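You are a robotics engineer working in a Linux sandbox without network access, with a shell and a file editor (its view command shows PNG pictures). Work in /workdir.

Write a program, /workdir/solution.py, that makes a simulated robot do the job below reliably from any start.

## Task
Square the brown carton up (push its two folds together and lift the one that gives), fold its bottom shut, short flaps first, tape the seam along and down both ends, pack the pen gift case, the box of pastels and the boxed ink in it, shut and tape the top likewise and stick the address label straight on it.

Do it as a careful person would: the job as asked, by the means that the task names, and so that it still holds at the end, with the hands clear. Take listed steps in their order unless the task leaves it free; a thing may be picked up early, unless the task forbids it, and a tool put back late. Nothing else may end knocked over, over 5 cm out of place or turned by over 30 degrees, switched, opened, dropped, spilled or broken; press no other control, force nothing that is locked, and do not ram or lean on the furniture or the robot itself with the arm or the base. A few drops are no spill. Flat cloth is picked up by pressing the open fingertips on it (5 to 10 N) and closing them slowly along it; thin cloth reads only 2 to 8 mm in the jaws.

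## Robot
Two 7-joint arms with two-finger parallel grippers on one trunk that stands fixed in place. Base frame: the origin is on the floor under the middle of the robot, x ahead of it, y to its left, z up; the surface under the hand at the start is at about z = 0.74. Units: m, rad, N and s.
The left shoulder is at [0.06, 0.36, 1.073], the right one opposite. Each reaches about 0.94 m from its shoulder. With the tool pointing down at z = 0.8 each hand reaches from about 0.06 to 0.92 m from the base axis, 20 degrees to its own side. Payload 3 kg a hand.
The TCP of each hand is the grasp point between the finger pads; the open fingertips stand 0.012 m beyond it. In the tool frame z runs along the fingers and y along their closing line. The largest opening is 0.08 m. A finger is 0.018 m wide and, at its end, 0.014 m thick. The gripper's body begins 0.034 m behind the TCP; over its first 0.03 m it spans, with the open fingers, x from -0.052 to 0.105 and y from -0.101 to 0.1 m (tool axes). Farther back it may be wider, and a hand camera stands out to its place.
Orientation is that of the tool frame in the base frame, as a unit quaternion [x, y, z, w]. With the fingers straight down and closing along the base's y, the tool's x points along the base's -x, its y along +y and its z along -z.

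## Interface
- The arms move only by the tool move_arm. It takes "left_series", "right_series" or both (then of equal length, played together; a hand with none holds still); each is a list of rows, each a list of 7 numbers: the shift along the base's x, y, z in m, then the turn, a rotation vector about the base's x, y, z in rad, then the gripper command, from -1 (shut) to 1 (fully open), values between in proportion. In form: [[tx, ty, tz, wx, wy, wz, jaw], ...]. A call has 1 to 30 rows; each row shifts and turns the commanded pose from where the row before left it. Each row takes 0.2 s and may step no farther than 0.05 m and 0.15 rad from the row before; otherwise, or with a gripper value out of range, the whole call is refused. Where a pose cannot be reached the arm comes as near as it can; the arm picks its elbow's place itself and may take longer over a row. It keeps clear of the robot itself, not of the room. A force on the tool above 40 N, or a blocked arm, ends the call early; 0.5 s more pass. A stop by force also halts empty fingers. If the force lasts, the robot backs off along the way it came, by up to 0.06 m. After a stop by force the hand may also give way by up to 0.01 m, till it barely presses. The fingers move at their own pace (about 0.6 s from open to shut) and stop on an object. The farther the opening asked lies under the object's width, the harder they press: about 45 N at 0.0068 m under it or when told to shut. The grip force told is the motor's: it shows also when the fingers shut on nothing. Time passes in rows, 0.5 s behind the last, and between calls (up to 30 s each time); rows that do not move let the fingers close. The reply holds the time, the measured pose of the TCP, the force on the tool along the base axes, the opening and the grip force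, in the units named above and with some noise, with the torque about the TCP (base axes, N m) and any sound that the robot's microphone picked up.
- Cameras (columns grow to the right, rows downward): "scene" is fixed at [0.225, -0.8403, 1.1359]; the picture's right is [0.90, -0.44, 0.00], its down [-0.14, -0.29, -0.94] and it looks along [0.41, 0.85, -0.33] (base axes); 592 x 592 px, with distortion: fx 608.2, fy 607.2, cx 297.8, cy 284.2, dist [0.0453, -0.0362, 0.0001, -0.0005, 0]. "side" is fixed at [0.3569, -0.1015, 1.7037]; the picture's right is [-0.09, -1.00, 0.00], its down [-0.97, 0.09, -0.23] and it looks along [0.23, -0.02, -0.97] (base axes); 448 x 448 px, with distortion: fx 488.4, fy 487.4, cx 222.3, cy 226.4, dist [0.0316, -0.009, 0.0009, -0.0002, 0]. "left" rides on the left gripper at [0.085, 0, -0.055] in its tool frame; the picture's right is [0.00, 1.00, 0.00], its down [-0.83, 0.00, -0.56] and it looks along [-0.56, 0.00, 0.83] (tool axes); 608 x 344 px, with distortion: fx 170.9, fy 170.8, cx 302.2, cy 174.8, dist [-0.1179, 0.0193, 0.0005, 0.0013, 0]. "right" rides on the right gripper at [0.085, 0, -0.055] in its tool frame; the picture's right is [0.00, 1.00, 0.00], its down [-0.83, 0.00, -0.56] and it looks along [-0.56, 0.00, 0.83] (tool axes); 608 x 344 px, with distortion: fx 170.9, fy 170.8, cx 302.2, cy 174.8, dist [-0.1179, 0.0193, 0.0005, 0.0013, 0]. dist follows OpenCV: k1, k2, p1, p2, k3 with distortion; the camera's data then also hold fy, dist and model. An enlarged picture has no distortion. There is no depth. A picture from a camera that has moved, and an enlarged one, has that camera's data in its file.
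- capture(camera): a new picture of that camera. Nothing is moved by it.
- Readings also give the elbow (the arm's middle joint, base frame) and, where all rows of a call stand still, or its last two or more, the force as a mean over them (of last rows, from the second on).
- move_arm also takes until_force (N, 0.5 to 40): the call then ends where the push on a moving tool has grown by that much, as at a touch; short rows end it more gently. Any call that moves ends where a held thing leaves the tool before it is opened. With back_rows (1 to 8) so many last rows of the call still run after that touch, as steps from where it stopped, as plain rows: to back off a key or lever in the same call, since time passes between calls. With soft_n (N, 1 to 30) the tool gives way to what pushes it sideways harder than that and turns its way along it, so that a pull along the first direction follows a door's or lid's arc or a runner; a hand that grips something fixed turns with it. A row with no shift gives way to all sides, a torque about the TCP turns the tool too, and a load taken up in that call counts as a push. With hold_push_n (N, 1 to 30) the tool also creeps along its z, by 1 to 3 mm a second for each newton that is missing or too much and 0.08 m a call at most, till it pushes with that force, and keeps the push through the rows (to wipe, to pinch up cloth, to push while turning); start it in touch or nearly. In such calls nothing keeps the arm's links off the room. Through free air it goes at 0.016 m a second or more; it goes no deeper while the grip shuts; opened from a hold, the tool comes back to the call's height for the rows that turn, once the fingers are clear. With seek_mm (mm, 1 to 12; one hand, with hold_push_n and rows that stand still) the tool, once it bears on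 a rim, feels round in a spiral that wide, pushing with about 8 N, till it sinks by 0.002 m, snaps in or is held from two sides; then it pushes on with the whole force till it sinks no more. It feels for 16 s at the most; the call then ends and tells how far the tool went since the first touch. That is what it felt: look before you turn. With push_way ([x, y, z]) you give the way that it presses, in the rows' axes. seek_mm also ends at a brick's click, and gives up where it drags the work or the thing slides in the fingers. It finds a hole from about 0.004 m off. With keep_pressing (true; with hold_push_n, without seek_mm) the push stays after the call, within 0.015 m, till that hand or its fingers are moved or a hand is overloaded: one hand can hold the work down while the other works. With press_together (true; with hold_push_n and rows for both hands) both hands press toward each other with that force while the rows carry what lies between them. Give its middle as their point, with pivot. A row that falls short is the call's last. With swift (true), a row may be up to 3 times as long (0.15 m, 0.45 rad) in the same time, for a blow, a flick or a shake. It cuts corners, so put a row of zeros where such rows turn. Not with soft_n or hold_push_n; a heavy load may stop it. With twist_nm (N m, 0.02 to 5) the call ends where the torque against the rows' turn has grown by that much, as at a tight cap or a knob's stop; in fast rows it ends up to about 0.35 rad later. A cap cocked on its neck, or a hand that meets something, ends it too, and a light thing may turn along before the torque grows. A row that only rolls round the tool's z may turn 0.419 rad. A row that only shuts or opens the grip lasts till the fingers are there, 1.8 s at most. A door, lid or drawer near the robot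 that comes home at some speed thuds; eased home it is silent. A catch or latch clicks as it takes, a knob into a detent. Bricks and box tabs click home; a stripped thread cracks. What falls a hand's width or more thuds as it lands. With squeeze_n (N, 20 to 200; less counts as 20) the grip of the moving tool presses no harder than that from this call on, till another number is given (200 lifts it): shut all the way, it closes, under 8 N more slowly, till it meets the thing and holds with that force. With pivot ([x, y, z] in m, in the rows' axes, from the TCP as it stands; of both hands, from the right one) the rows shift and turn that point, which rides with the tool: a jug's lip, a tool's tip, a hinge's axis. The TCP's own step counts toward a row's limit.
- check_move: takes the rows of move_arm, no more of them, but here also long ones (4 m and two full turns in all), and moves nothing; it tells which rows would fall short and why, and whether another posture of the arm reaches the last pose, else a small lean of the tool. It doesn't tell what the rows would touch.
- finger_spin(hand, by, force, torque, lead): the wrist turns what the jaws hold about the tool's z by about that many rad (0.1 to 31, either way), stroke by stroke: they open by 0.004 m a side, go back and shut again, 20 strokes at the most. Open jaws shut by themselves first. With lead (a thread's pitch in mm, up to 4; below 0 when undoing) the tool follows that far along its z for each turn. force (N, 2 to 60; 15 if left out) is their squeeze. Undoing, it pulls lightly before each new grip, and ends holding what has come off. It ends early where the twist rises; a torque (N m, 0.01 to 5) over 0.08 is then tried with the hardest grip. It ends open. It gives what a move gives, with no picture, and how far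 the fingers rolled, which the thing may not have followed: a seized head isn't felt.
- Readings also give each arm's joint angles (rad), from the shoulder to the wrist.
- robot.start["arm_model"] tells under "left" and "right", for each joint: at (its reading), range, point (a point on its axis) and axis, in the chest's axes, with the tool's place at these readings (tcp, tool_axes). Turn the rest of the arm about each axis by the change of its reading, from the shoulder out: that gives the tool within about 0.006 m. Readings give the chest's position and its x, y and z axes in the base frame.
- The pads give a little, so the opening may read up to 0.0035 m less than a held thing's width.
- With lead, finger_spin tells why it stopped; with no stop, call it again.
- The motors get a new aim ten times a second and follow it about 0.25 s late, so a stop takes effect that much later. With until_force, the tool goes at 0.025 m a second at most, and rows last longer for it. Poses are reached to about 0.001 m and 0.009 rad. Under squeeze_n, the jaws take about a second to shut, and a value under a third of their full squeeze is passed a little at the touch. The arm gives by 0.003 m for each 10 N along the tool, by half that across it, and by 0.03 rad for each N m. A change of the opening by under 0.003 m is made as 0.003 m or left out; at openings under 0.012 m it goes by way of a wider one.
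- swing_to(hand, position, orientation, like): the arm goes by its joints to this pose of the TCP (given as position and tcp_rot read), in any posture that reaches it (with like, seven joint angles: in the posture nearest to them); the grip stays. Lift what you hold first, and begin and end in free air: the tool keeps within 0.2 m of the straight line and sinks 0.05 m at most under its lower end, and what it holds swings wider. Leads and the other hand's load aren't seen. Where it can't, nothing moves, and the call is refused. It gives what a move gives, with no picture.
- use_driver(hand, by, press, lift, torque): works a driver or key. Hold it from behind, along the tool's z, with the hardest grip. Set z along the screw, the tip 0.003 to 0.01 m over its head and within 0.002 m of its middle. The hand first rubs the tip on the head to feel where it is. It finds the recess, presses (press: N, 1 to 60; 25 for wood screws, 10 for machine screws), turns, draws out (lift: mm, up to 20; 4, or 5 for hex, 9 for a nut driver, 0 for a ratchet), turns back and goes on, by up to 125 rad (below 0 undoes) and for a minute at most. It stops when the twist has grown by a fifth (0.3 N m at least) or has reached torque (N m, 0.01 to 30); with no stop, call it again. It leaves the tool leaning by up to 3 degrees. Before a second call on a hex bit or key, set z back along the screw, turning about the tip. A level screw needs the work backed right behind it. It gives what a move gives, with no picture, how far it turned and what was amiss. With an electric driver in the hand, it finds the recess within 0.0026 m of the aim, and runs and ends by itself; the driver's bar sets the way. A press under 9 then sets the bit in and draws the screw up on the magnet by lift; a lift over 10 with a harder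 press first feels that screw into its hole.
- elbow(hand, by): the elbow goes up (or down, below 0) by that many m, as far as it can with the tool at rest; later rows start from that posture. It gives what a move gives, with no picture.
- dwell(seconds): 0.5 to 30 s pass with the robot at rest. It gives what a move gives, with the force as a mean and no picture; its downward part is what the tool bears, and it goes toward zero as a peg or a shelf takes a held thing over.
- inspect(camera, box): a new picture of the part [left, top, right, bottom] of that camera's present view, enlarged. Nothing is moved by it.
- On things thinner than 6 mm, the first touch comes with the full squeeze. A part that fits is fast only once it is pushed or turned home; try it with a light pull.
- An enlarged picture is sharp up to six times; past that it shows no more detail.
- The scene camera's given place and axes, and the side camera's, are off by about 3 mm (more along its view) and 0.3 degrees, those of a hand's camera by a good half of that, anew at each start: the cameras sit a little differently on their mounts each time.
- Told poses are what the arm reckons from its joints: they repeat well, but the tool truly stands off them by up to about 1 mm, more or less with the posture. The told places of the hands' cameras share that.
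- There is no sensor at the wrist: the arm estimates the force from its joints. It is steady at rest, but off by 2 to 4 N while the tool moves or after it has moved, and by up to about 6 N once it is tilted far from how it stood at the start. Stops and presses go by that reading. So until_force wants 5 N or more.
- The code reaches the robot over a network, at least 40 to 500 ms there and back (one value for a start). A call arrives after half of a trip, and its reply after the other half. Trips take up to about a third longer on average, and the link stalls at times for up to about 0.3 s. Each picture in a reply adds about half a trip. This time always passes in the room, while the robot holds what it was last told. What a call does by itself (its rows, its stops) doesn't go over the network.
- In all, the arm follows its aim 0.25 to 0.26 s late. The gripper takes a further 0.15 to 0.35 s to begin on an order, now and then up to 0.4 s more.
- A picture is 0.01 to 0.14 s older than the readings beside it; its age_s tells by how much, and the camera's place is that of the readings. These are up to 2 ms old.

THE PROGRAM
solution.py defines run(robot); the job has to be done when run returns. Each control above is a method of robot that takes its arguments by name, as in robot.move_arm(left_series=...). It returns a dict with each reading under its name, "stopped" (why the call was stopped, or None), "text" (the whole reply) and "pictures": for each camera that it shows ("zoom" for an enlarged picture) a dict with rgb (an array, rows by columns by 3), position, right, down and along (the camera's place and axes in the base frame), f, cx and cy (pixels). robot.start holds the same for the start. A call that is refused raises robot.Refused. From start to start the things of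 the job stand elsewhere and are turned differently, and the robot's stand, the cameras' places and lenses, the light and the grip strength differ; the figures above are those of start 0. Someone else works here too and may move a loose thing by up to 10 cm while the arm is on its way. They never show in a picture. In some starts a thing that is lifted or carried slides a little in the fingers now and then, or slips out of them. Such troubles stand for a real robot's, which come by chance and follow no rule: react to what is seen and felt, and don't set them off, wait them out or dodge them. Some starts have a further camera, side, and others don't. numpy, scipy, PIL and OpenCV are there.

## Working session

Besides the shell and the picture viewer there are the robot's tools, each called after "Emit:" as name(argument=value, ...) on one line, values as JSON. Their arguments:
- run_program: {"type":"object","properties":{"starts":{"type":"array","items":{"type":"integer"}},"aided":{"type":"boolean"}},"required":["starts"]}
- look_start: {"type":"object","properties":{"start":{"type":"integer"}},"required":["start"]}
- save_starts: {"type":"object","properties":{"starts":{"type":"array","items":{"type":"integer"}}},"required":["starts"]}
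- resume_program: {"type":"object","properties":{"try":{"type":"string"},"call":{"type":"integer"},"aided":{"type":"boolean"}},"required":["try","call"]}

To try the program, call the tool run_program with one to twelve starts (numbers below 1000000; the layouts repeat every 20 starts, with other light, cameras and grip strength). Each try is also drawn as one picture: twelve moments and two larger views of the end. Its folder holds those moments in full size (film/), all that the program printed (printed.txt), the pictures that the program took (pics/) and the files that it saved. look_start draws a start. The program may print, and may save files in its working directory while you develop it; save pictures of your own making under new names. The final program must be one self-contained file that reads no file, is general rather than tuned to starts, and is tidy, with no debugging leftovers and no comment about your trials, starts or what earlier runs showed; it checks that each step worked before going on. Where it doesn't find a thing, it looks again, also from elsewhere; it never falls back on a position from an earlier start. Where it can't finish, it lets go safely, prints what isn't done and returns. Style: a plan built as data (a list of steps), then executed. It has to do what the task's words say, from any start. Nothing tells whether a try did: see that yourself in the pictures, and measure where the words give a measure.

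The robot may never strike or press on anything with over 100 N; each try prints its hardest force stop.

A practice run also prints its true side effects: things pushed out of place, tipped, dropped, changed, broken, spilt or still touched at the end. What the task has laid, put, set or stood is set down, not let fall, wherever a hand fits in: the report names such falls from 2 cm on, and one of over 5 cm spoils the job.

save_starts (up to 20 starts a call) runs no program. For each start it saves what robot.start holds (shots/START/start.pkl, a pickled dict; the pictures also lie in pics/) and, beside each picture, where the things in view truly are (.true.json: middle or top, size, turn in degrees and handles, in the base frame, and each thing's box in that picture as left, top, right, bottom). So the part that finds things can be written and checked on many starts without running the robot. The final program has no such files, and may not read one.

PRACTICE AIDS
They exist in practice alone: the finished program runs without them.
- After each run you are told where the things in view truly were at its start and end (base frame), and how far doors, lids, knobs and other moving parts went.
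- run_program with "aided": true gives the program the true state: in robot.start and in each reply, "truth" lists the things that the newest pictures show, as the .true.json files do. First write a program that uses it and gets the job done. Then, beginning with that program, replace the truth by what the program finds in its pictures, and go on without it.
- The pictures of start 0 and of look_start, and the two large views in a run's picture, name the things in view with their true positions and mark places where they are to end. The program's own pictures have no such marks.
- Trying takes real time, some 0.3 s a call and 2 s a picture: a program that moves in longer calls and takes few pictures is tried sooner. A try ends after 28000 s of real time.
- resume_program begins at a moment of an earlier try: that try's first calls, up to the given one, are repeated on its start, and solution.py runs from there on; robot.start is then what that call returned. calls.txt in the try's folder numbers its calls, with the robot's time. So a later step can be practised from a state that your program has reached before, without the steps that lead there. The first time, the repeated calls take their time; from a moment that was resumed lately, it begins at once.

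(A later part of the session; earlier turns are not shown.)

```bash
cd /workdir && cat src/e_poses.py src/f_room.py
```

```text
# ---------------------------------------------------------------- hand poses

TIP, BACKSTOP = (0, 0, 0.012), (-0.008, 0, 0.009)   # points of the fingers, in the tool's axes

# Squaring, in a frame at the fold that stays down, x along the carton.
SQUARING_YAW = -90
SLIDE = 0.11                                # how far the carton is slid along while it rises


def leaned(lean, camera):
    return turn(Y, -lean) @ tool(-Z, camera)


def beside_fold(side, gap, height):
    """Fingers on end beside one of the flat carton's two folds."""
    return touching(vec(FLAT_HALF + side * (FLAT_HALF + gap), 0, height), leaned(9.5 + side / 2, side * X), TIP, 0.05)


def arc(angle):
    return WIDTH * vec(cos(angle), 0, sin(angle))


def slid(angle):
    return np.interp(angle, (44, 64), (0, SLIDE))


def rising_fold(angle):
    return vec(slid(angle) + LENGTH, 0, 2 * BOARD) + arc(angle)


def fold_on_fingers(angle, along=0.0, up=0.0):
    """The right fingers' flanks against the rising fold."""
    return touching(rising_fold(angle) + vec(along, 0, up), leaned(np.interp(angle, (40, 85), (10, 35)), X), (-0.0105, 0, -0.018), 0.05)


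def fold_under_hand(angle, up=0.0):
    """The right hand's heel on the top wall, with its fingers behind the fold."""
    return touching(rising_fold(angle) + vec(-0.0545, 0, up), leaned(np.interp(angle, (104, 135), (35, 56)), X), (-0.052, 0, -0.05), 0.05)


def backstop(angle, point):
    """The left fingers behind the other fold, which lean away as the wall rises."""
    way = vec(slid(angle), 0, np.interp(angle, (32, 44, 60, 76), (0, 0.003, 0.004, 0.012)))
    return touching(point + way, leaned(np.interp(angle, (44, 60, 76), (9, 14, 34)), -X), BACKSTOP, 0.05)


# All further poses are in a frame under the carton's middle, x along the carton.
Quarter = namedtuple("Quarter", "before after axis angle grip roll tilt")   # a quarter turn between both hands
STAND_UP = Quarter(LYING, BOTTOM_UP, X, -90, vec(0, -0.018, 0.04), 20, 0)
TIP_OVER = Quarter(BOTTOM_UP.flaps(90, 90), ON_END, Y, 90, vec(-0.02, 0, 0.01), -45, 0)
SET_UPRIGHT = Quarter(ON_END, UPRIGHT, Y, 90, vec(-0.034, 0, 0.018), -90, 8)


def clamp(side, quarter, gap, share=0.0, lift=0.0):
    """Fingertips on two opposite walls, at a share of the quarter turn."""
    Q, out, tilt = turn(quarter.axis, share * quarter.angle), side * quarter.axis, share * quarter.tilt
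    camera = Q @ turn(quarter.axis, quarter.roll) @ Z
    point = (depth(quarter.before.centred() @ Q.T) + lift) * Z + Q @ quarter.grip + (quarter.axis @ (HALF_L, HALF_W, 0) + gap) * out
    return touching(point, tool(-cos(tilt) * out - sin(tilt) * camera, cos(tilt) * camera - sin(tilt) * out), (0.008, 0, 0.0115), 0.035)


def level_lookout(side, quarter):
    out = side * quarter.axis
    return Pose((quarter.axis @ (HALF_L, HALF_W, 0) + 0.07) * out + 0.3 * Z, tool(-out, Z), 0.08)


def flap_point(hinge, angle, radius, thickness):
    """(outward, up) of a point on a flap, from its wall's line and the carton's middle."""
    return thickness * cos(angle) - radius * sin(angle), hinge + radius * cos(angle) + thickness * sin(angle)


def on_short_flap(side, shape, angle, up=0.0):
    """One finger behind a short flap, the other outside the carton."""
    out, height = flap_point(SHORT_HINGE, angle, np.interp(angle, (0, 90, 135), (0.06, 0.043, 0.038)), 0.0096)
    width = np.interp(angle, (10, 65), (0.014, 0.08))
    point = vec(side * (HALF_L - BOARD / 2 + out), -0.035 if shape.lower == OPEN else -0.01, shape.middle + height + up)
    R = leaned((side > 0) * np.interp(angle, (10, 70), (8, 4)), -Y)
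    return touching(point, R, (0, -side * np.sign(R[0, 1]) * (width / 2 + 0.007), 0.005), width)


def on_long_flap(side, shape, angle, up=0.0, away=0.0, inside=False):
    """Both fingers on the outside of a long flap, or on its inside."""
    face = -1 if inside else 1
    out, height = flap_point(LONG_HINGE, angle, np.interp(-angle if inside else angle, (-80, -50, 0, 90), (0.058, 0.056, 0.056, 0.046)), 0.0076 * face)
    lean = 20 if inside else np.interp(angle, (-45, -15), (42, 22))
    point = vec(side * 0.04, side * (HALF_W - BOARD / 2 + out + away), shape.middle + height + up)
    return touching(point, turn(X, -side * lean) @ tool(-Z, side * Y), (-0.003 * face, 0, 0.0055), 0.08)


def astride_flaps(shape, angle, along, up=0.0):
    """One of the left fingers on each long flap."""
    out, height = flap_point(LONG_HINGE, angle, 0.052, BOARD / 2)
    width = min(2 * (HALF_W - BOARD / 2 + out), 0.08) if along > 0 else 0.06
    return touching(vec(along, 0, shape.middle + height + up), leaned(-8 if along > 0 else 10, X), TIP, width)


def gun_at(shape, along, up, lean, aside=0.0, roller=GUN_ROLLER):
    """The right hand's pose that has the gun's roller there, from the middle of the carton's top."""
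    toward_roller, toward_blade = vec(-sin(lean), 0, -cos(lean)), vec(-cos(lean), 0, sin(lean))
    R = np.stack([toward_roller, toward_blade, np.cross(toward_roller, toward_blade)], 1)
    return Pose(vec(along, aside, shape.middle + SHUT_END + up) + R @ (GUN_GRIP.p - roller), R @ GUN_GRIP.R, 0.0)


def gun_balls(pose):
    R = pose.R @ GUN_GRIP.R.T
    return np.c_[pose.p + (GUN_BALLS[:, :3] - GUN_GRIP.p) @ R.T, GUN_BALLS[:, 3]]


def on_gun(up=0.0, width=0.055):
    """In the frame of the lying gun."""
    return Pose(GUN_GRIP.p + (GUN_HEIGHT + up) * Z, GUN_GRIP.R, width)


def carrying_gun(spot):
    """In the base frame: the gun as it lies at that spot, but raised and drawn back."""
    return Pose(vec(0.45, spot.y, TRAVEL), spot.R @ GUN_GRIP.R, 0.0)


def label_hand(point, way, width):
    """The left fingers one over the other, slanting down along a way."""
    return Pose(point, tool(cos(41) * way - sin(41) * Z, np.cross(Z, way)), width)


def at_feeder(ahead, up, width=0.0):
    """In the frame of the label on its feeder."""
    return label_hand(vec(ahead, 0, FEEDER[2] + up), X, width)


def laying_label(along, up, width=0.0):
    return label_hand(vec(along, 0, 2 * SHUT_END + up), -X, width)


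def dabbing(along, up):
    return touching(vec(along, 0, 2 * SHUT_END + up), down(0), TIP, 0.03)


# Packing. A good is taken near its end, slantwise, so that its other end hangs low in the carton.
Packing = namedtuple("Packing", "end above pitch place yaw")
PACKING = {"pen case": Packing(0.066, 0.004, 13, vec(-0.047, 0.021, 0.069), 10),
           "pastels": Packing(0.036, 0.004, 25, vec(0.045, -0.017, 0.069), -170),
           "ink": Packing(0.0, 0.0, 0, vec(-0.003, -0.016, 0.084), 0)}


def on_good(name, size):
    """In the good's frame."""
    end, above, pitch = PACKING[name][:3]
    return Pose(vec(-end, 0, size[2] + above), leaned(pitch, X), size[1] + 0.022)


# A thing is slid over the table between the fingers, or under their tips.
Hold = namedtuple("Hold", "hand pose pinch")
ON_FLAT = Hold("right", Pose(0.02 * Z, down(-90), 0.08), False)


def on_flap(shape):
    return Hold("right", Pose(vec(0, HALF_W - BOARD / 2, shape.middle + OPEN_END - 0.018), down(0), 0.05), True)


def holds_on(name, size):
    if name == GUN:
        return [Hold("right", on_gun(), True)]
    if size[2] > size[1]:
        return [Hold(hand, Pose(size[2] * Z, down(camera), size[1] + 0.022), True) for hand in HANDS for camera in (0, 90, 180, 270)]
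    return [Hold(hand, Pose((size[2] + TIP[2]) * Z, down(camera), 0.045), False) for hand in HANDS for camera in (90, 270)]


# ---------------------------------------------------------------- room to work

Solid = namedtuple("Solid", "middle R half")
MARGIN, SCANT = 0.012, 0.006                # room that is sought, and room that will do


def solid(spot, low, high, lean=0.0):
    R = spot.R @ turn(Y, lean)
    return Solid(spot.world([0, 0, 0]) + R @ (vec(*low) + high) / 2, R, (vec(*high) - low) / 2)


def solids_of(name, thing):
    if name == GUN:
        boxes = [((-0.058, -0.012, 0), (0.075, 0.03, 0.046)), ((0.075, -0.032, 0), (0.185, 0.082, 0.058)), ((0.185, -0.055, 0), (0.25, 0.01, 0.058))]
    elif name == FLAT:
        boxes = [((-FLAT_HALF, -OPEN_END, 0), (FLAT_HALF, OPEN_END, 0.008))]
    elif name == CARTON:
        boxes = [((-HALF_L, -HALF_W, 0), (HALF_L, HALF_W, SHUT_END + OPEN_END)), ((-HALF_L, -HALF_W - FLAP, 0.09), (HALF_L, HALF_W + FLAP, 0.12))]
    else:
        boxes = [(vec(*thing.size) * (-0.5, -0.5, 0), vec(*thing.size) * (0.5, 0.5, 1))]
    return [solid(thing.spot, *box) for box in boxes]


def placed(spot, balls):
    return np.c_[spot.world(balls[:, :3]), balls[:, 3]]


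def clearance(balls, solids):
    """The least distance between balls and solids; below 0 where they overlap."""
    gaps = [1.0]
    for middle, R, half in solids:
        beyond = abs((balls[:, :3] - middle) @ R) - half
        gaps.append((np.linalg.norm(np.maximum(beyond, 0), axis=1) + np.minimum(beyond.max(1), 0) - balls[:, 3]).min())
    return min(gaps)


def face_balls(faces, spacing=0.03):
    """Faces as a net of points."""
    nets = []
    for corner, next_a, _, next_b in faces:
        a, b = (np.linspace(corner * 0, end - corner, 2 + int(np.linalg.norm(end - corner) / spacing)) for end in (next_a, next_b))
        nets.append((corner + a[:, None] + b).reshape(-1, 3))
    points = np.vstack(nets)
    return np.c_[points, np.zeros(len(points))]


FLAT_BALLS = face_balls(FLAT_FACES[-1:])


def reach_margin(hand, spot, poses):
    """How far these poses are from stretching the arm, or from folding it up fully."""
    fingers = np.array([pose.R[:, 2] for pose in poses]) @ spot.R.T
    wrist = spot.world([pose.p for pose in poses]) - 0.21 * fingers - SHOULDER[hand]
    along = (wrist * fingers).sum(1)
    span = np.hypot(np.sqrt((wrist ** 2).sum(1) - along ** 2) - 0.088, along)
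    return min(0.718 - span.max(), span.min() - 0.2)


def hand_room(hand, pose, spots, solids):
    """The least room that a hand has in a pose, and above it, in each of these frames."""
    balls = np.vstack([hand_balls(shifted(pose, up * Z)) for up in (0, 0.035, 0.07)])
    turned = max(abs(nearest(spot.yaw + bearing(pose.R[:, 0]) - MIDDLE_BEARING[hand], 0)) for spot in spots)
    return min(clearance(np.vstack([placed(spot, balls) for spot in spots]), solids), 0.002 * (145 - turned),
               *(reach_margin(hand, spot, [pose]) for spot in spots))


class Sweep:
    """The space that a part of the job takes, in its own frame."""

    def __init__(self, left=(), right=(), faces=(), gun=()):
        self.poses = {"left": list(left), "right": [*right, *gun]}
        self.gun = np.vstack([gun_balls(pose) for pose in gun]) if gun else None
        parts = [hand_balls(pose) for poses in self.poses.values() for pose in poses] + [face_balls(part) for part in faces]
        balls = np.vstack(parts + ([self.gun] if gun else []))
        self.balls = balls[balls[:, 2] - balls[:, 3] < LEAFLET[2]]
        self.low = self.balls[self.balls[:, 2] - self.balls[:, 3] < 0.08]

    def reach(self, spot):
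        return min(reach_margin(hand, spot, poses) for hand, poses in self.poses.items() if poses)


def turning_sweep(quarters):
    ways = both(clamp, *[(quarter, gap, share) for quarter in quarters for gap, share in ((0.025, 0), (0, 0), (0, 0.5), (0, 1), (0.025, 1))])
    faces = [resting(quarter.before.centred() @ turn(quarter.axis, share * quarter.angle).T) for quarter in quarters for share in (0, 0.33, 0.67, 1)]
    return ways, faces


def squaring_sweep():
    ways, faces = turning_sweep([STAND_UP])
    along = (SLIDE + LENGTH / 2) * X
    return Sweep([beside_fold(-1, 0.016, 0.002), backstop(86, vec(0, 0, 0.006)), *[shifted(pose, along) for pose in ways["left"]]],
                 [beside_fold(1, 0.016, 0.002), fold_on_fingers(11, 0.02), *[fold_on_fingers(angle) for angle in (32, 50, 64, 86)],
                  fold_under_hand(122), *[shifted(pose, along) for pose in ways["right"]]],
                 [FLAT_FACES + FLAT_HALF * X, *[part + along for part in faces]])


def working_sweep():
    ways, faces = turning_sweep([TIP_OVER, SET_UPRIGHT])
    shapes = (BOTTOM_UP, UPRIGHT)
    for more in (both(on_short_flap, *product(shapes, (-15, 146))), both(on_long_flap, *product(shapes, (-15, 90))),
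                 both(on_long_flap, (UPRIGHT, -95, 0, 0.03), (UPRIGHT, -132, 0, 0, True))):
        ways = {hand: ways[hand] + more[hand] for hand in HANDS}
    taping = ((-0.135, 0.1, -8), (-0.135, -0.05, -8), (0.1, 0.005, 50), (0.126, 0.005, 68), (0.126, -0.04, 68), (0.135, -0.043, 42))
    left = [astride_flaps(shape, 90, -0.065) for shape in shapes] + [laying_label(0.062, 0.024), laying_label(0.11, 0.04)]
    return Sweep(ways["left"] + left, ways["right"],
                 faces + [UPRIGHT.flaps(SPLAYED, 0).faces()], [gun_at(shape, *place) for shape in shapes for place in taping])


class Room:
    """What stands on the table, and where the work fits in."""

    def __init__(self, table, leaflet, label):
        self.table, self.label = table, label
        half = vec(*FEEDER) / 2
        self.fixed = [solid(leaflet, (0, -0.26, 0), (0.15, 0.26, np.hypot(LEAFLET[0], LEAFLET[2])), np.degrees(np.arctan2(LEAFLET[0], LEAFLET[2]))),
                      solid(label.moved(0.026), half * (-1, -1, 0), half * (1, 1, 2)),
                      solid(label, (-LABEL[0] / 2, -LABEL[1] / 2, FEEDER[2] - 0.004), (0, LABEL[1] / 2, FEEDER[2] + 0.002))]
        self.loose = {}

    def besides(self, *names):
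        return self.fixed + [part for name, thing in self.loose.items() if name not in names for part in solids_of(name, thing)]

    def margin_at(self, sweep, spot):
        """The least room to spare: to the fixed things, to the arms' reach and between the gun and the right shoulder's column."""
        margin = min(clearance(placed(spot, sweep.balls), self.fixed), sweep.reach(spot) + MARGIN)
        if sweep.gun is not None:
            gun = placed(spot, sweep.gun)
            margin = min(margin, (np.linalg.norm(gun[:, :2] - SHOULDER["right"][:2], axis=1) - gun[:, 3] - 0.072).min())
        return margin

    def best_spot(self, sweep, spots, near):
        """Of these spots, one with room to spare that has few loose things in the way."""
        loose = [solids_of(name, self.loose[name]) for name in (GUN, *GOODS)]

        def merit(spot):
            low = placed(spot, sweep.low)
            gaps = np.array([clearance(low, parts) for parts in loose])
            return 10 * min(self.margin_at(sweep, spot), 0.025) + 0.5 * np.minimum(gaps, 0.02).sum() - 0.2 * spot.distance(near)

        return max(spots, key=merit)

    def working_spot(self, sweep):
        grid = product(np.arange(0.12, 0.28, 0.015), np.arange(0.28, 0.58, 0.02), (200, 205, 210, 215))
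        return self.best_spot(sweep, [Spot(self.table.front + x, self.table.left - y, yaw) for x, y, yaw in grid], Spot(0.5, self.table.left - 0.43, 0))

    def squaring_spot(self, sweep, working):
        grid = product(np.arange(0.12, 0.24, 0.015), np.arange(0.18, 0.46, 0.015))
        spots = [Spot(self.table.front + x, self.table.left - y, SQUARING_YAW) for x, y in grid]
        return self.best_spot(sweep, spots, Spot(working.x, self.table.left - 0.26, 0))

    def drag_way(self, start, end):
        """Spots on a way for the flat carton that keeps it clear of other things."""
        solids, end = self.besides(GUN, FLAT), end._replace(yaw=nearest(end.yaw, start.yaw))

        def way(share, turned, nearer):
            x, y, _ = start.toward(end, share)
            via = Spot(max(x - nearer, self.table.front + 0.08), y, start.toward(end, turned).yaw)
            return [a.toward(b, part) for a, b in ((start, via), (via, end)) for part in (0.25, 0.5, 0.75, 1)]

        ways = [way(*choice) for choice in product((0.5, 1, 0), (0.5, 0, 1), (0, 0.04))]
        return max(ways, key=lambda spots: sum(min(clearance(placed(spot, FLAT_BALLS), solids), 0.015) for spot in spots))

    def grasp(self, name, good, carton):
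        """The frame in which the left hand best takes a good to pack it, and the room that it has there."""
        solids = self.besides(FLAT, CARTON, *list(GOODS)[:list(GOODS).index(name) + 1]) + solids_of(CARTON, Thing(carton))
        spots = [good.spot.moved(yaw=yaw) for yaw in range(0, 360, symmetry(good))]
        rooms = [(spot, hand_room("left", on_good(name, good.size), [spot], solids)) for spot in spots]
        return max(rooms, key=lambda room: min(room[1], MARGIN) - 1e-5 * abs(nearest(room[0].yaw - 130, 0)))

    def room_of(self, name, thing, busy, carton):
        """How well a loose thing stands: clear of the work, and so that it can be packed."""
        room = clearance(busy, solids_of(name, thing))
        return room if name == GUN or room < 0 else min(room, self.grasp(name, thing, carton)[1])

    def parking(self, name, busy, carton):
        """The shortest slide that gives a loose thing room, as spots on its way and the hold for it."""
        thing, solids, best = self.loose[name], self.besides(name), (-1.0, None, None)
        outline = np.vstack([face_balls(block(-half, half) + middle - TABLE * Z) for middle, _, half in solids_of(name, thing._replace(spot=BASE))])
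        steps = np.arange(-0.24, 0.25, 0.02)
        for x, y, yaw in sorted(product(steps, steps, (0, -25, 25, -50, 50)), key=lambda move: np.hypot(*move[:2]) + 0.001 * abs(move[2])):
            end = Spot(thing.spot.x + x, thing.spot.y + y, thing.spot.yaw + yaw)
            if not all(self.table.supports(part.middle) for part in solids_of(name, thing._replace(spot=end))):
                continue
            room = self.room_of(name, thing._replace(spot=end), busy, carton)
            if room > best[0]:
                way = [thing.spot.toward(end, share) for share in (0, 0.25, 0.5, 0.75, 1)]
                gaps = [clearance(placed(spot, outline), solids) for spot in way]
                room = min(room, gaps[-1], min(gaps[1:]) + MARGIN - min(gaps[0], SCANT), MARGIN)
                choices = [(min(room, hand_room(hold.hand, hold.pose, way, solids) + SCANT), way, hold) for hold in holds_on(name, thing.size)]
                best = max(best, *choices, key=lambda choice: choice[0])
            if best[0] >= MARGIN:
                break
        return best[1:]

    def clearing(self, busy, carton):
        """The slides that give the gun and the goods room: of each the name, the way and the hold."""
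        before, plans = self.loose, []
        for order in permutations(GOODS):
            self.loose, slides = dict(before), []
            for name in (GUN, *order):
                if self.room_of(name, self.loose[name], busy, carton) < SCANT:
                    way, hold = self.parking(name, busy, carton)
                    self.loose[name] = self.loose[name]._replace(spot=way[-1])
                    slides.append((name, way, hold))
            plans.append((min(self.room_of(name, self.loose[name], busy, carton) for name in GOODS), slides))
            if plans[-1][0] >= SCANT:
                break
        self.loose = before
        return max(plans, key=lambda plan: plan[0])[1]
```

```bash
cd /workdir && cat src/g_job.py; cat dev/mk.py dev/edit.py; ls dev tmp runs | head -150
```

```text
# ---------------------------------------------------------------- the job

def require(holds, trouble):
    if not holds:
        raise Trouble(trouble)


class Job:
    """What is known of the table, and the steps of the job."""

    def __init__(self, robot):
        self.body = Body(robot)
        self.eyes = Eyes(self.body)
        self.room = self.carton = None
        self.working = self.squaring = self.drag = None
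        self.gun_spots = {}
        self.taken_from = None

    # ---- looking

    def finder(self, name):
        table = self.room.table
        if name == FLAT:
            return lambda views: find_flat(views, table)
        if name == GUN:
            return lambda views: find_gun(views, table)
        return lambda views: find_good(views, name, lambda point: table.supports(point, 0))

    def find(self, name, hand="left"):
        """Look for a loose thing again."""
        spot = self.room.loose[name].spot
        stations, hands = (AROUND, HANDS) if name == FLAT else (CLOSE, (hand,))
        self.room.loose[name] = self.eyes.search(name, self.finder(name), spot.moved(0.07 * (name == GUN)), stations, hands)
        return self.room.loose[name]

    def hover(self, name, hand, pose, spot):
        """Bring a hand over a pose in a loose thing's frame and look once more. Gives that frame."""
        above = shifted(pose, 0.08 * Z)
        self.body.travel_alone(spot, hand, above, LOW_TRAVEL)
        self.body.move(spot, 0.04, **{hand: above})
        seen = self.finder(name)([self.eyes.view(hand)])
        if not seen:
            return spot
        self.room.loose[name] = seen
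        now = seen.spot._replace(yaw=nearest(seen.spot.yaw, spot.yaw, symmetry(seen)))
        require(now.distance(spot) < 0.02 and abs(now.yaw - spot.yaw) < 20, f"the {name} is not where it was")
        return now

    def observe(self, *shapes):
        """Find the squared carton. True if it has the first of these shapes rather than another."""
        near = self.carton.spot
        self.carton = self.eyes.search(CARTON, lambda views: find_carton(views, shapes, near), near, AROUND)
        return self.carton.shape == shapes[0]

    def survey(self):
        def search(what, finder):
            return self.eyes.search(what, finder, Spot(0.42, -0.17, 0), WIDE)

        table = search("table", find_table)
        flat = search(FLAT, lambda views: find_flat(views, table))
        leaflet = search("leaflet", lambda views: find_leaflet(views, table, flat.spot))
        label = search("label", lambda views: find_label(views, FEEDER[2], lambda point: table.supports(point, 0)))
        self.room = Room(table, leaflet, label)
        self.room.loose = {FLAT: flat, **{name: search(name, self.finder(name)) for name in (GUN, *GOODS)}}
        self.gun_spots["home"] = self.room.loose[GUN].spot
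        self.eyes.calibrate(flat.spot)

    # ---- making room

    def slide(self, hold, way):
        """From over a thing at the first spot, take hold of it and slide it through the others."""
        body, (hand, pose, pinch), start = self.body, hold, way[0]
        body.move(start, 0.04, **{hand: shifted(pose, 0.045 * Z)})
        if pinch:
            body.lower(start, **{hand: pose})
            require(body.grip(hand, 0.0, squeeze_n=20) > 0.002, "the fingers shut on nothing")
        else:
            body.lower(start, **{hand: shifted(pose, 0.008 * Z)})
            require(body.move(start, 0.003, **{hand: shifted(pose, -0.007 * Z)}, until_force=7), "the fingers met nothing")
            body.shift(hand, -0.001 * Z)
        held = body.aimed(hand, start)
        body.move(BASE, 0.008, 2.5, **{hand: [BASE.inside(spot.pose(held)) for spot in way[1:]]})
        if pinch:
            body.grip(hand, pose.width)
        body.shift(hand, 0.06 * Z)

    def make_room(self):
        room, squaring, working = self.room, squaring_sweep(), working_sweep()
        self.working = room.working_spot(working)
        self.squaring = room.squaring_spot(squaring, self.working)
        drag = room.drag_way(room.loose[FLAT].spot, self.squaring.moved(FLAT_HALF))
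        busy = np.vstack([placed(self.squaring, squaring.low), placed(self.working, working.low), *(placed(spot, FLAT_BALLS) for spot in drag)])
        for name, way, hold in room.clearing(busy, self.working):
            require(self.find(name, hold.hand).spot.distance(way[0]) < 0.02, f"the {name} is not where it was")
            self.slide(hold, [self.hover(name, hold.hand, hold.pose, way[0]), *way[1:]])
            room.loose[name] = room.loose[name]._replace(spot=way[-1])
            require(self.find(name, hold.hand).spot.distance(way[-1]) < 0.02, f"the {name} did not slide along")
        self.gun_spots["aside"] = room.loose[GUN].spot

    def place_flat(self):
        goal = self.squaring.moved(FLAT_HALF)
        for _ in range(3):
            flat = self.find(FLAT).spot
            if flat.distance(goal) < 0.012 and abs(nearest(flat.yaw - goal.yaw, 0)) < 4:
                return
            self.body.travel_alone(flat, "right", ON_FLAT.pose)
            self.slide(ON_FLAT, [flat, *self.room.drag_way(flat, goal)])
            self.room.loose[FLAT] = Thing(goal)
        raise Trouble("the flat carton does not come to its place")

    # ---- squaring

    def lift_fold(self, frame):
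        """Push the two folds together and lift the right one till the creases give."""
        body = self.body
        body.travel(frame, **pair(beside_fold, 0.016, 0.1))
        body.move(frame, 0.04, **pair(beside_fold, 0.016, 0.04))
        body.lower(frame, left=beside_fold(-1, 0.016, 0.006), right=beside_fold(1, 0.016, 0.0035))
        body.shift("left", -0.012 * Z, 0.002, until_force=6)
        left, right = body.aimed("left", frame), beside_fold(1, 0.002, 0.0035)
        body.move(frame, 0.003, left=shifted(left, 0.014 * X), right=right)
        require((body.force("right", frame) - body.force("left", frame))[0] > 12, "the folds are not between the hands")

        def lifted(angle, eased):
            return shifted(right, arc(angle) - arc(2) + eased * X)

        body.move(frame, 0.002, right=lifted(12, 0))
        body.move(frame, 0.003, left=shifted(left, 0.009 * X), right=lifted(12, 0.005))
        body.move(frame, 0.008, right=[*(lifted(angle, 0.005) for angle in (18, 24, 30, 35)),
                                       *(lifted(angle, 0.009) for angle in (28, 22, 15)), lifted(15, 0.03)])

    def raise_walls(self, frame):
        """Push the lifted fold on till the walls stand, and past that, so that they spring back to square."""
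        body = self.body
        body.move(frame, 0.01, right=[fold_on_fingers(11, 0.02, 0.01), fold_on_fingers(11, 0.008)])
        require(body.move(frame, 0.003, right=fold_on_fingers(11, -0.02), until_force=7), "the fold has not come up")
        frame = frame.moved((body.aimed("right", frame).p - fold_on_fingers(11).p)[0])
        left = body.aimed("left", frame)
        point, angles = left.p + left.R @ BACKSTOP, (15, 20, 26, 32, 38, 44, 50, 56, 60, 64, 70, 76, 81, 86)
        body.move(frame, 0.003, right=fold_on_fingers(11, -0.006))
        body.move(frame, 0.01, left=[backstop(angle, point) for angle in angles], right=[fold_on_fingers(angle, -0.005) for angle in angles])
        self.carton = Carton(frame.moved(SLIDE + LENGTH / 2), LYING, 90, (0, 0))
        body.move(frame, 0.003, right=fold_under_hand(86, -0.005))
        require(body.force("right")[2] > 8, "the walls have not come up")
        body.move(frame, 0.02, left=[shifted(backstop(86, point), vec(-back, 0, up)) for back, up in ((0.015, 0.01), (0.04, 0.12), (0.2, 0.2))])
        body.move(frame, 0.008, 3.4, right=[fold_under_hand(angle, np.interp(angle, (97, 115), (-0.005, -0.001))) for angle in range(92, 123, 6)])
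        hand = body.aimed("right", frame)
        body.move(frame, 0.003, right=[shifted(hand, arc(angle) - arc(125)) for angle in (130, 135, 140, 145)], until_force=10)
        body.wait(5)
        hand = shifted(body.aimed("right", frame), -arc(135) - 0.001 * Z)
        body.move(frame, 0.008, right=[shifted(hand, arc(angle)) for angle in (130, 124, 118, 112, 106, 100, 95, 90)])
        body.shift("right", 0.01 * Z, 0.003)
        body.move(frame, 0.02, right=[shifted(hand, arc(90) + vec(0.01, 0, 0.03)), shifted(hand, arc(90) + vec(0.1, 0, 0.09))._replace(R=down(0))])

    def square_up(self):
        self.place_flat()
        frame = self.room.loose[FLAT].spot.moved(-FLAT_HALF)
        self.lift_fold(frame)
        self.raise_walls(frame)
        self.observe(LYING)
        require(abs(self.carton.skew - 90) < 10, "the carton is not square")
        del self.room.loose[FLAT]

    # ---- turning and folding

    def turn_between_hands(self, quarter):
        body, frame = self.body, self.carton.spot
        body.swing("level", frame, **pair(level_lookout, quarter))
        body.move(frame, **both(clamp, (quarter, 0.03, 0, 0.08), (quarter, 0.018, 0, 0.02)))
        body.move(frame, 0.015, **pair(clamp, quarter, 0.012))
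        require(body.move(frame, 0.002, **pair(clamp, quarter, -0.01), until_force=6), "the carton is not between the hands")
        gap = np.mean([side * (body.aimed(hand, frame).p - clamp(side, quarter, 0).p) @ quarter.axis for hand, side in SIDES.items()]) - 0.0027
        body.move(frame, 0.002, **pair(clamp, quarter, gap))
        body.move(frame, 0.005, **pair(clamp, quarter, gap, 0, 0.02))
        body.move(frame, 0.02, 6.3, **both(clamp, *[(quarter, gap, share, 0.02) for share in np.linspace(0, 1, 19)[1:]]))
        body.move(frame, 0.004, **pair(clamp, quarter, gap, 1))
        body.move(frame, 0.005, **pair(clamp, quarter, 0.02, 1))
        body.move(frame, **pair(clamp, quarter, 0.035, 1, 0.08))
        body.move(frame, **pair(level_lookout, quarter))

    def quarter_turn(self, quarter):
        if not self.observe(quarter.after, quarter.before):
            self.turn_between_hands(quarter)
            require(self.observe(quarter.after, quarter.before), "the carton has not turned over")

    def bring_in_line(self, shape):
        """Slide the carton by a long flap till its seam points at the right shoulder."""
        for _ in range(3):
            self.observe(shape)
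            spot = self.carton.spot._replace(yaw=nearest(self.carton.spot.yaw, self.working.yaw + 20, 180))
            self.carton = self.carton._replace(spot=spot)
            if spot.distance(self.working) < 0.012 and abs(spot.yaw - self.working.yaw) < 4:
                return
            self.body.travel_alone(spot, "right", on_flap(shape).pose)
            self.slide(on_flap(shape), [spot.toward(self.working, share) for share in np.linspace(0, 1, 6)])
            self.carton = self.carton._replace(spot=self.working)
        raise Trouble("the carton does not come to its place")

    def fold_short_flaps(self, shape, beyond, seconds):
        """Fold them in beyond the level and hold them there, so that they spring back to it."""
        self.observe(shape)
        body, frame = self.body, self.carton.spot

        def flaps(angles):
            return both(on_short_flap, *[(shape, angle) for angle in angles])

        body.travel(frame, **pair(on_short_flap, shape, -15, 0.08))
        body.move(frame, 0.04, **pair(on_short_flap, shape, -15, 0.05))
        body.lower(frame, **pair(on_short_flap, shape, -12))
        body.move(frame, 0.01, **flaps(range(0, 127, 7)))
        body.move(frame, 0.002, **flaps(np.linspace(130, beyond, 5)), until_force=10)
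        body.wait(seconds)
        body.move(frame, 0.015, **both(on_short_flap, *[(shape, angle) for angle in range(135, 70, -12)], (shape, 70, 0.1)))
        require(self.observe(shape.flaps(shape.upper[0], FOLDED), shape), "the short flaps do not stay in")

    def fold_long_flaps(self, shape):
        self.observe(shape)
        body, frame = self.body, self.carton.spot
        start, away = shape.upper[0] - 15, 0.03 * (shape.upper[0] < 0)
        body.travel(frame, **pair(on_long_flap, shape, start, 0.14, away))
        body.move(frame, 0.03, **pair(on_long_flap, shape, start, 0.05, away))
        body.lower(frame, **pair(on_long_flap, shape, start, 0, away))
        body.move(frame, 0.007, 2.9, **both(on_long_flap, *[(shape, angle) for angle in range(start, 91, 5)]))
        body.wait(8)
        body.move(frame, 0.015, **both(on_long_flap, *[(shape, angle) for angle in range(80, 29, -10)], (shape, 20, 0.06), (shape, 0, 0.08)))
        require(self.observe(shape.flaps(AJAR, FOLDED), shape) and min(self.carton.long) > 25, "the long flaps do not stay in")

    def splay_long_flaps(self):
        """Bend them outward, so that a hand can reach into the carton."""
        self.observe(UPRIGHT)
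        body, frame = self.body, self.carton.spot

        def flaps(angles):
            return both(on_long_flap, *[(UPRIGHT, angle, 0, 0, True) for angle in angles])

        body.travel(frame, **pair(on_long_flap, UPRIGHT, 14, 0.08, 0, True))
        body.move(frame, 0.04, **pair(on_long_flap, UPRIGHT, 14, 0.04, 0, True))
        body.lower(frame, **pair(on_long_flap, UPRIGHT, 14, 0, 0, True))
        body.move(frame, 0.008, **flaps(np.linspace(8, -132, 20)))
        body.wait(3)
        body.move(frame, 0.012, **flaps(np.linspace(-122, -30, 6)))
        require(self.observe(UPRIGHT.flaps(SPLAYED, 0), UPRIGHT), "the long flaps do not stay out")

    # ---- taping

    def take_gun(self):
        body = self.body
        if not body.holds("right"):
            spot = self.hover(GUN, "right", on_gun(), self.find(GUN, "right").spot)
            body.move(spot, right=on_gun(0.04))
            body.lower(spot, right=on_gun())
            require(0.018 < body.grip("right", 0.0, squeeze_n=200) < 0.027, "the gun's handle is not in the fingers")
            body.move(spot, 0.006, right=on_gun(0.02, 0.0))
            body.move(spot, 0.015, right=on_gun(0.1, 0.0))
            body.move(BASE, 0.02, right=carrying_gun(spot))

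    def lay_gun_down(self, where):
        body, spot = self.body, self.gun_spots[where]
        self.take_gun()
        body.move(BASE, 0.02, 4.6, right=carrying_gun(spot))
        body.move(spot, 0.02, right=[on_gun(0.1, 0.0), on_gun(0.012, 0.0)])
        body.move(spot, 0.003, right=on_gun(-0.008, 0.0), until_force=6)
        body.grip("right", on_gun().width)
        body.shift("right", 0.08 * Z)
        self.room.loose[GUN] = Thing(spot)
        lies = self.find(GUN, "right").spot
        require(lies.distance(spot) < 0.025 and abs(nearest(lies.yaw - spot.yaw, 0)) < 12, "the gun is not in its place")

    def feel(self, frame, pose_at, places, back, force):
        """Step the gun through places till it is pushed back with that force. Gives that place."""
        body = self.body
        body.move(frame, 0.004, right=pose_at(places[0]))
        free = body.force("right", frame) @ back
        for place in places[1:]:
            body.move(frame, 0.004, right=pose_at(place))
            if body.force("right", frame) @ back - free > force:
                return place
        raise Trouble("the gun's roller meets nothing")

    def tape(self, shape):
        """Up the far end, along the seam toward the robot and down the near end, while the left hand holds the flaps."""
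        body, roller = self.body, GUN_ROLLER
        if not body.holds("right"):
            self.observe(shape.flaps(AJAR, FOLDED))
        frame = self.carton.spot

        def gun(along, up, lean, aside=0):
            return gun_at(shape, along / 1000, up / 1000, lean, aside / 1000, roller)

        def roll(*places, step=0.004, swing=3.4):
            body.move(frame, step, swing, right=[gun(*place) for place in places])

        self.take_gun()
        body.travel(frame, left=Pose(vec(0, -0.2, TRAVEL), down(0), 0.08))
        roll((0, 100, 0, 120), (-137, 100, -8), (-137, -50, -8), step=0.018, swing=4.6)
        body.move(frame, left=[astride_flaps(shape, 35, 0.04, 0.08), astride_flaps(shape, 35, 0.04, 0.015)])
        body.move(frame, 0.008, left=[astride_flaps(shape, angle, 0.04) for angle in range(35, 91, 11)])
        body.move(frame, 0.003, left=astride_flaps(shape, 90, 0.04, -0.009))

        wall = self.feel(frame, lambda along: gun(along, -50, -8), np.arange(-130, -100, 2.5), -X, 5)
        body.heard = ""
        roll((wall, 8, -8), (wall + 3, 19, -8), (-95, 22, -5))
        top = self.feel(frame, lambda up: gun(-95, up, -5), np.arange(20, -4, -2), Z, 5)
        roll((-85, top, -2))
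        body.move(frame, 0.02, left=[astride_flaps(shape, 90, 0.04, 0.03), shifted(astride_flaps(shape, 90, 0.04, 0.08), -0.15 * Y)])
        roll((-40, top, 3), (0, top, 6), (50, top, 12), (95, top, 20), (100, top - 5, 50), step=0.008, swing=2.6)
        require("rip" in body.heard, "no tape came off the roll")

        body.move(frame, 0.02, left=[astride_flaps(shape, 90, -0.065, 0.08), astride_flaps(shape, 90, -0.065, 0.01)])
        body.move(frame, 0.004, left=astride_flaps(shape, 90, -0.065, -0.011))
        roll((100, top - 7, 68), (107, top - 8, 68), (112, 16, 68), (126, 5, 68))
        wall = self.feel(frame, lambda along: gun(along, -10, 68), np.r_[126, np.arange(120, 104, -2)], X, 7)
        roll((wall, -40, 68))
        body.heard = ""
        roll((wall + 6, -42, 55), (wall + 8, -43, 42), (wall + 20, -44, 42), (wall + 17, 40, 32), step=0.01, swing=5)
        require("snap" in body.heard, "the tape is not cut")
        body.move(frame, 0.02, left=[astride_flaps(shape, 90, -0.065, 0.05), Pose(vec(-0.03, -0.2, TRAVEL), down(0), 0.08)])
        roll((100, 100, 20, 40), (0, 100, 0, 120), step=0.02, swing=4.6)

    def check_shut(self, shape):
        require(self.observe(shape.flaps(90, 90), shape.flaps(AJAR, FOLDED)), "the tape does not hold the flaps")

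    # ---- packing

    def take_good(self, name):
        body, room = self.body, self.room
        good = self.find(name)
        if room.grasp(name, good, self.carton.spot)[1] < 0:
            way, hold = room.parking(name, placed(self.carton.spot, working_sweep().low), self.carton.spot)
            self.slide(hold, [self.hover(name, hold.hand, hold.pose, way[0]), *way[1:]])
            room.loose[name] = good._replace(spot=way[-1])
            good = self.find(name)
        pose = on_good(name, good.size)
        spot = self.hover(name, "left", pose, room.grasp(name, good, self.carton.spot)[0])
        body.move(spot, left=shifted(pose, 0.025 * Z))
        body.lower(spot, left=pose)
        require(abs(body.grip("left", 0.0, squeeze_n=20) - good.size[1]) < 0.008, f"the {name} is not in the fingers")
        self.taken_from = spot.pose(pose)
        body.shift("left", 0.03 * Z, 0.01)

    def pack(self, name):
        body, packing = self.body, PACKING[name]
        if not body.holds("left"):
            self.observe(UPRIGHT.flaps(SPLAYED, 0))
            self.room.loose[CARTON] = Thing(self.carton.spot)
            self.take_good(name)
        frame, pose = self.carton.spot, Pose(packing.place, down(packing.yaw), 0.0)
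        body.travel(frame, LOW_TRAVEL, 0.02, left=pose)
        body.move(frame, 0.015, left=shifted(pose, 0.03 * Z))
        body.move(frame, 0.005, left=pose, until_force=8)
        require(body.holds("left"), f"the {name} has left the fingers")
        body.grip("left", body.opening("left") + 0.007)
        body.shift("left", 0.03 * Z, 0.008)
        del self.room.loose[name]

    # ---- labelling

    def take_label(self):
        body, room = self.body, self.room
        frame = self.eyes.search("label", lambda views: find_label(views, FEEDER[2], lambda point: room.table.supports(point, 0)), room.label, CLOSE, ("left",))
        body.travel(frame, LOW_TRAVEL, left=at_feeder(-0.11, 0.12, 0.04))
        body.move(frame, left=[at_feeder(-0.11, 0.12, 0.04), at_feeder(-0.1, 0.011, 0.04)])
        body.lower(frame, left=at_feeder(-0.053, 0.011, 0.04))
        body.grip("left", 0.0, squeeze_n=200)
        body.move(frame, 0.004, left=[at_feeder(-0.05, 0.028), at_feeder(-0.043, 0.065)])
        body.move(frame, 0.008, left=at_feeder(-0.05, 0.13))

    def stick_label(self):
        body = self.body
        self.observe(SEALED)
        frame = self.carton.spot
        self.take_label()
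        body.travel(frame, LOW_TRAVEL, 0.02, left=laying_label(0.02, 0.12))
        body.move(frame, 0.015, left=laying_label(0.02, 0.12))
        body.move(frame, 0.004, left=[laying_label(*place) for place in ((0.018, 0.082), (0.03, 0.066), (0.042, 0.048), (0.05, 0.03), (0.052, 0.024))])
        body.grip("left", 0.008)
        body.move(frame, 0.004, left=[laying_label(0.07, 0.026, 0.008), laying_label(0.1, 0.04, 0.008)])
        body.move(frame, 0.015, left=laying_label(0.13, 0.12, 0.008))

    def press_label(self):
        body, carton = self.body, self.carton.spot
        label = self.eyes.search("label", lambda views: find_label(views, 2 * SHUT_END, lambda point: Spot(*point, 0).distance(carton) < 0.08), carton, AROUND)
        frame = label._replace(yaw=nearest(label.yaw, carton.yaw, 180))
        body.travel_alone(frame, "left", dabbing(0, 0.03))
        for along in (0, -0.022, -0.044, 0.022, 0.044):
            body.move(frame, 0.04, left=dabbing(along, 0.008))
            require(body.move(frame, 0.004, left=dabbing(along, -0.012), until_force=8), "the fingers do not meet the label")
            body.move(frame, left=dabbing(along, 0.008))
        require(abs(frame.yaw - carton.yaw) < 8, "the label is askew")

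    # ---- ending, and troubles

    def stand_clear(self):
        self.body.travel(BASE, **PARKED)

    def back_off(self):
        """After a trouble, draw the empty hands back and raise both."""
        body = self.body
        body.settle()
        empty = [hand for hand in HANDS if not (body.holds(hand) and body.aimed(hand).p[2] > 0.06)]
        for hand in empty:
            if body.aim[hand].width < 0.01:
                body.grip(hand, min(body.opening(hand) + 0.02, 0.08))
        if empty:
            body.move(BASE, 0.01, **{hand: shifted(body.aimed(hand), -0.04 * body.aim[hand].R[:, 2]) for hand in empty})
        body.rise()

    def let_go(self):
        """Put back what the hands hold, and leave them clear."""
        body = self.body
        if body.holds("left") and self.taken_from:
            pose = BASE.inside(self.taken_from)._replace(width=0.0)
            body.travel(BASE, left=pose)
            body.move(BASE, 0.02, left=shifted(pose, 0.03 * Z))
            body.move(BASE, 0.005, left=pose, until_force=6)
            body.grip("left", self.taken_from.width)
        if body.holds("right"):
            self.lay_gun_down("home")
        self.stand_clear()


Step = namedtuple("Step", "says do arguments", defaults=((),))
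PLAN = [
    Step("look over the table", Job.survey),
    Step("make room", Job.make_room),
    Step("square the carton up", Job.square_up),
    Step("stand it bottom up", Job.quarter_turn, (STAND_UP,)),
    Step("bring it in line", Job.bring_in_line, (BOTTOM_UP,)),
    Step("fold the bottom's short flaps", Job.fold_short_flaps, (BOTTOM_UP, 160, 0.5)),
    Step("fold the bottom's long flaps", Job.fold_long_flaps, (BOTTOM_UP.flaps(0, FOLDED),)),
    Step("tape the bottom", Job.tape, (BOTTOM_UP,)),
    Step("lay the gun aside", Job.lay_gun_down, ("aside",)),
    Step("see that the bottom stays shut", Job.check_shut, (BOTTOM_UP,)),
    Step("tip the carton on its end", Job.quarter_turn, (TIP_OVER,)),
    Step("set it upright", Job.quarter_turn, (SET_UPRIGHT,)),
    Step("bring it in line again", Job.bring_in_line, (UPRIGHT,)),
    Step("open the top wide", Job.splay_long_flaps),
    *(Step(f"pack the {name}", Job.pack, (name,)) for name in GOODS),
    Step("fold the top's short flaps", Job.fold_short_flaps, (UPRIGHT.flaps(SPLAYED, 0), 146, 12)),
    Step("fold the top's long flaps", Job.fold_long_flaps, (UPRIGHT.flaps(SPLAYED, FOLDED),)),
    Step("tape the top", Job.tape, (UPRIGHT,)),
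    Step("put the gun back", Job.lay_gun_down, ("home",)),
    Step("see that the top stays shut", Job.check_shut, (UPRIGHT,)),
    Step("stick the label on", Job.stick_label),
    Step("press the label down", Job.press_label),
    Step("take the hands away", Job.stand_clear),
]
ATTEMPTS = 4


def attempt(robot, says, action, *arguments):
    """True if the action went through; else its trouble is printed."""
    try:
        action(*arguments)
    except (Trouble, robot.Refused) as trouble:
        print(f"{says}: {trouble}")
        return False
    return True


def perform(robot, job, step):
    for _ in range(ATTEMPTS):
        if attempt(robot, step.says, step.do, job, *step.arguments):
            return True
        attempt(robot, "back off", job.back_off)
    return False


def run(robot):
    job = Job(robot)
    for index, step in enumerate(PLAN):
        if not perform(robot, job, step):
            attempt(robot, "let go", job.let_go)
            print("Not done:", "; ".join(later.says for later in PLAN[index:]))
            return
    print("Done.")
import glob
def source(): return ''.join(open(f).read() for f in sorted(glob.glob('/workdir/src/[a-z]_*.py')))
def load():
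    import types,sys; m=types.ModuleType('S'); sys.modules['S']=m; src=source(); open('/workdir/tmp/S_all.py','w').write(src); exec(compile(src,'/workdir/tmp/S_all.py','exec'),m.__dict__); return m
import os
def sub(p,*pairs):
    p=os.path.join('/workdir/src',p) if '/' not in p else p
    s=open(p).read()
    for a,b in pairs:
        assert a in s,(p,a); s=s.replace(a,b)
    open(p,'w').write(s)
dev:
__pycache__
arm.py
clear.py
edit.py
lay.py
lib.py
mk.py
ortho.py
see
st.py
tile.py

runs:
002_start9
003_start1
003_start14
003_start5
003_start6
004_start9
005_start9
006_start9
007_start9
008_start13
009_start13
010_start13
011_start13
012_start13
013_start13
014_start13
015_start13
016_start13
017_start13
018_start13
019_start13
020_start15
021_start15
022_start15
023_start15
024_start15
025_start15
026_start15
027_start15
028_start15
029_start15
030_start15
031_start15
032_start15
033_start15
034_start15
035_start15
036_start15
037_start15
038_start15
039_start15
040_start15
041_start15
042_start15
043_start15
044_start15
045_start15
046_start15
047_start15
048_start15
049_start15
050_start15
051_start15
052_start15
053_start15
054_start15
055_start15
056_start15
057_start15
058_start15
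059_start15
060_start15
061_start15
062_start15
063_start15
064_start15
065_start15
066_start15
067_start15
068_start15
069_start15
070_start15
071_start15
072_start15
073_start15
074_start15
075_start15
076_start15
077_start15
078_start15
079_start15
080_start15
081_start15
082_start15
083_start15
084_start15
085_start15
086_start15
087_start15
088_start15
089_start15
090_start15
091_start15
092_start15
093_start15
094_start0
094_start1
094_start2
094_start3
094_start4
094_start5
094_start6
094_start7
094_start8
094_start9

tmp:
S_all.py
col.py
ik1.py
ik2.py
k2.py
ks.py
ks2.py
m_right.png
m_scene.png
m_side.png
mont.py
ortho.py
scenes.pkl
survey.py
sv.py
t1.py
t10.py
t2.py
t3.py
t4.py
t5.py
t6.py
t7.py
t8.py
t9.py
tile.py
v.png
w.png
```

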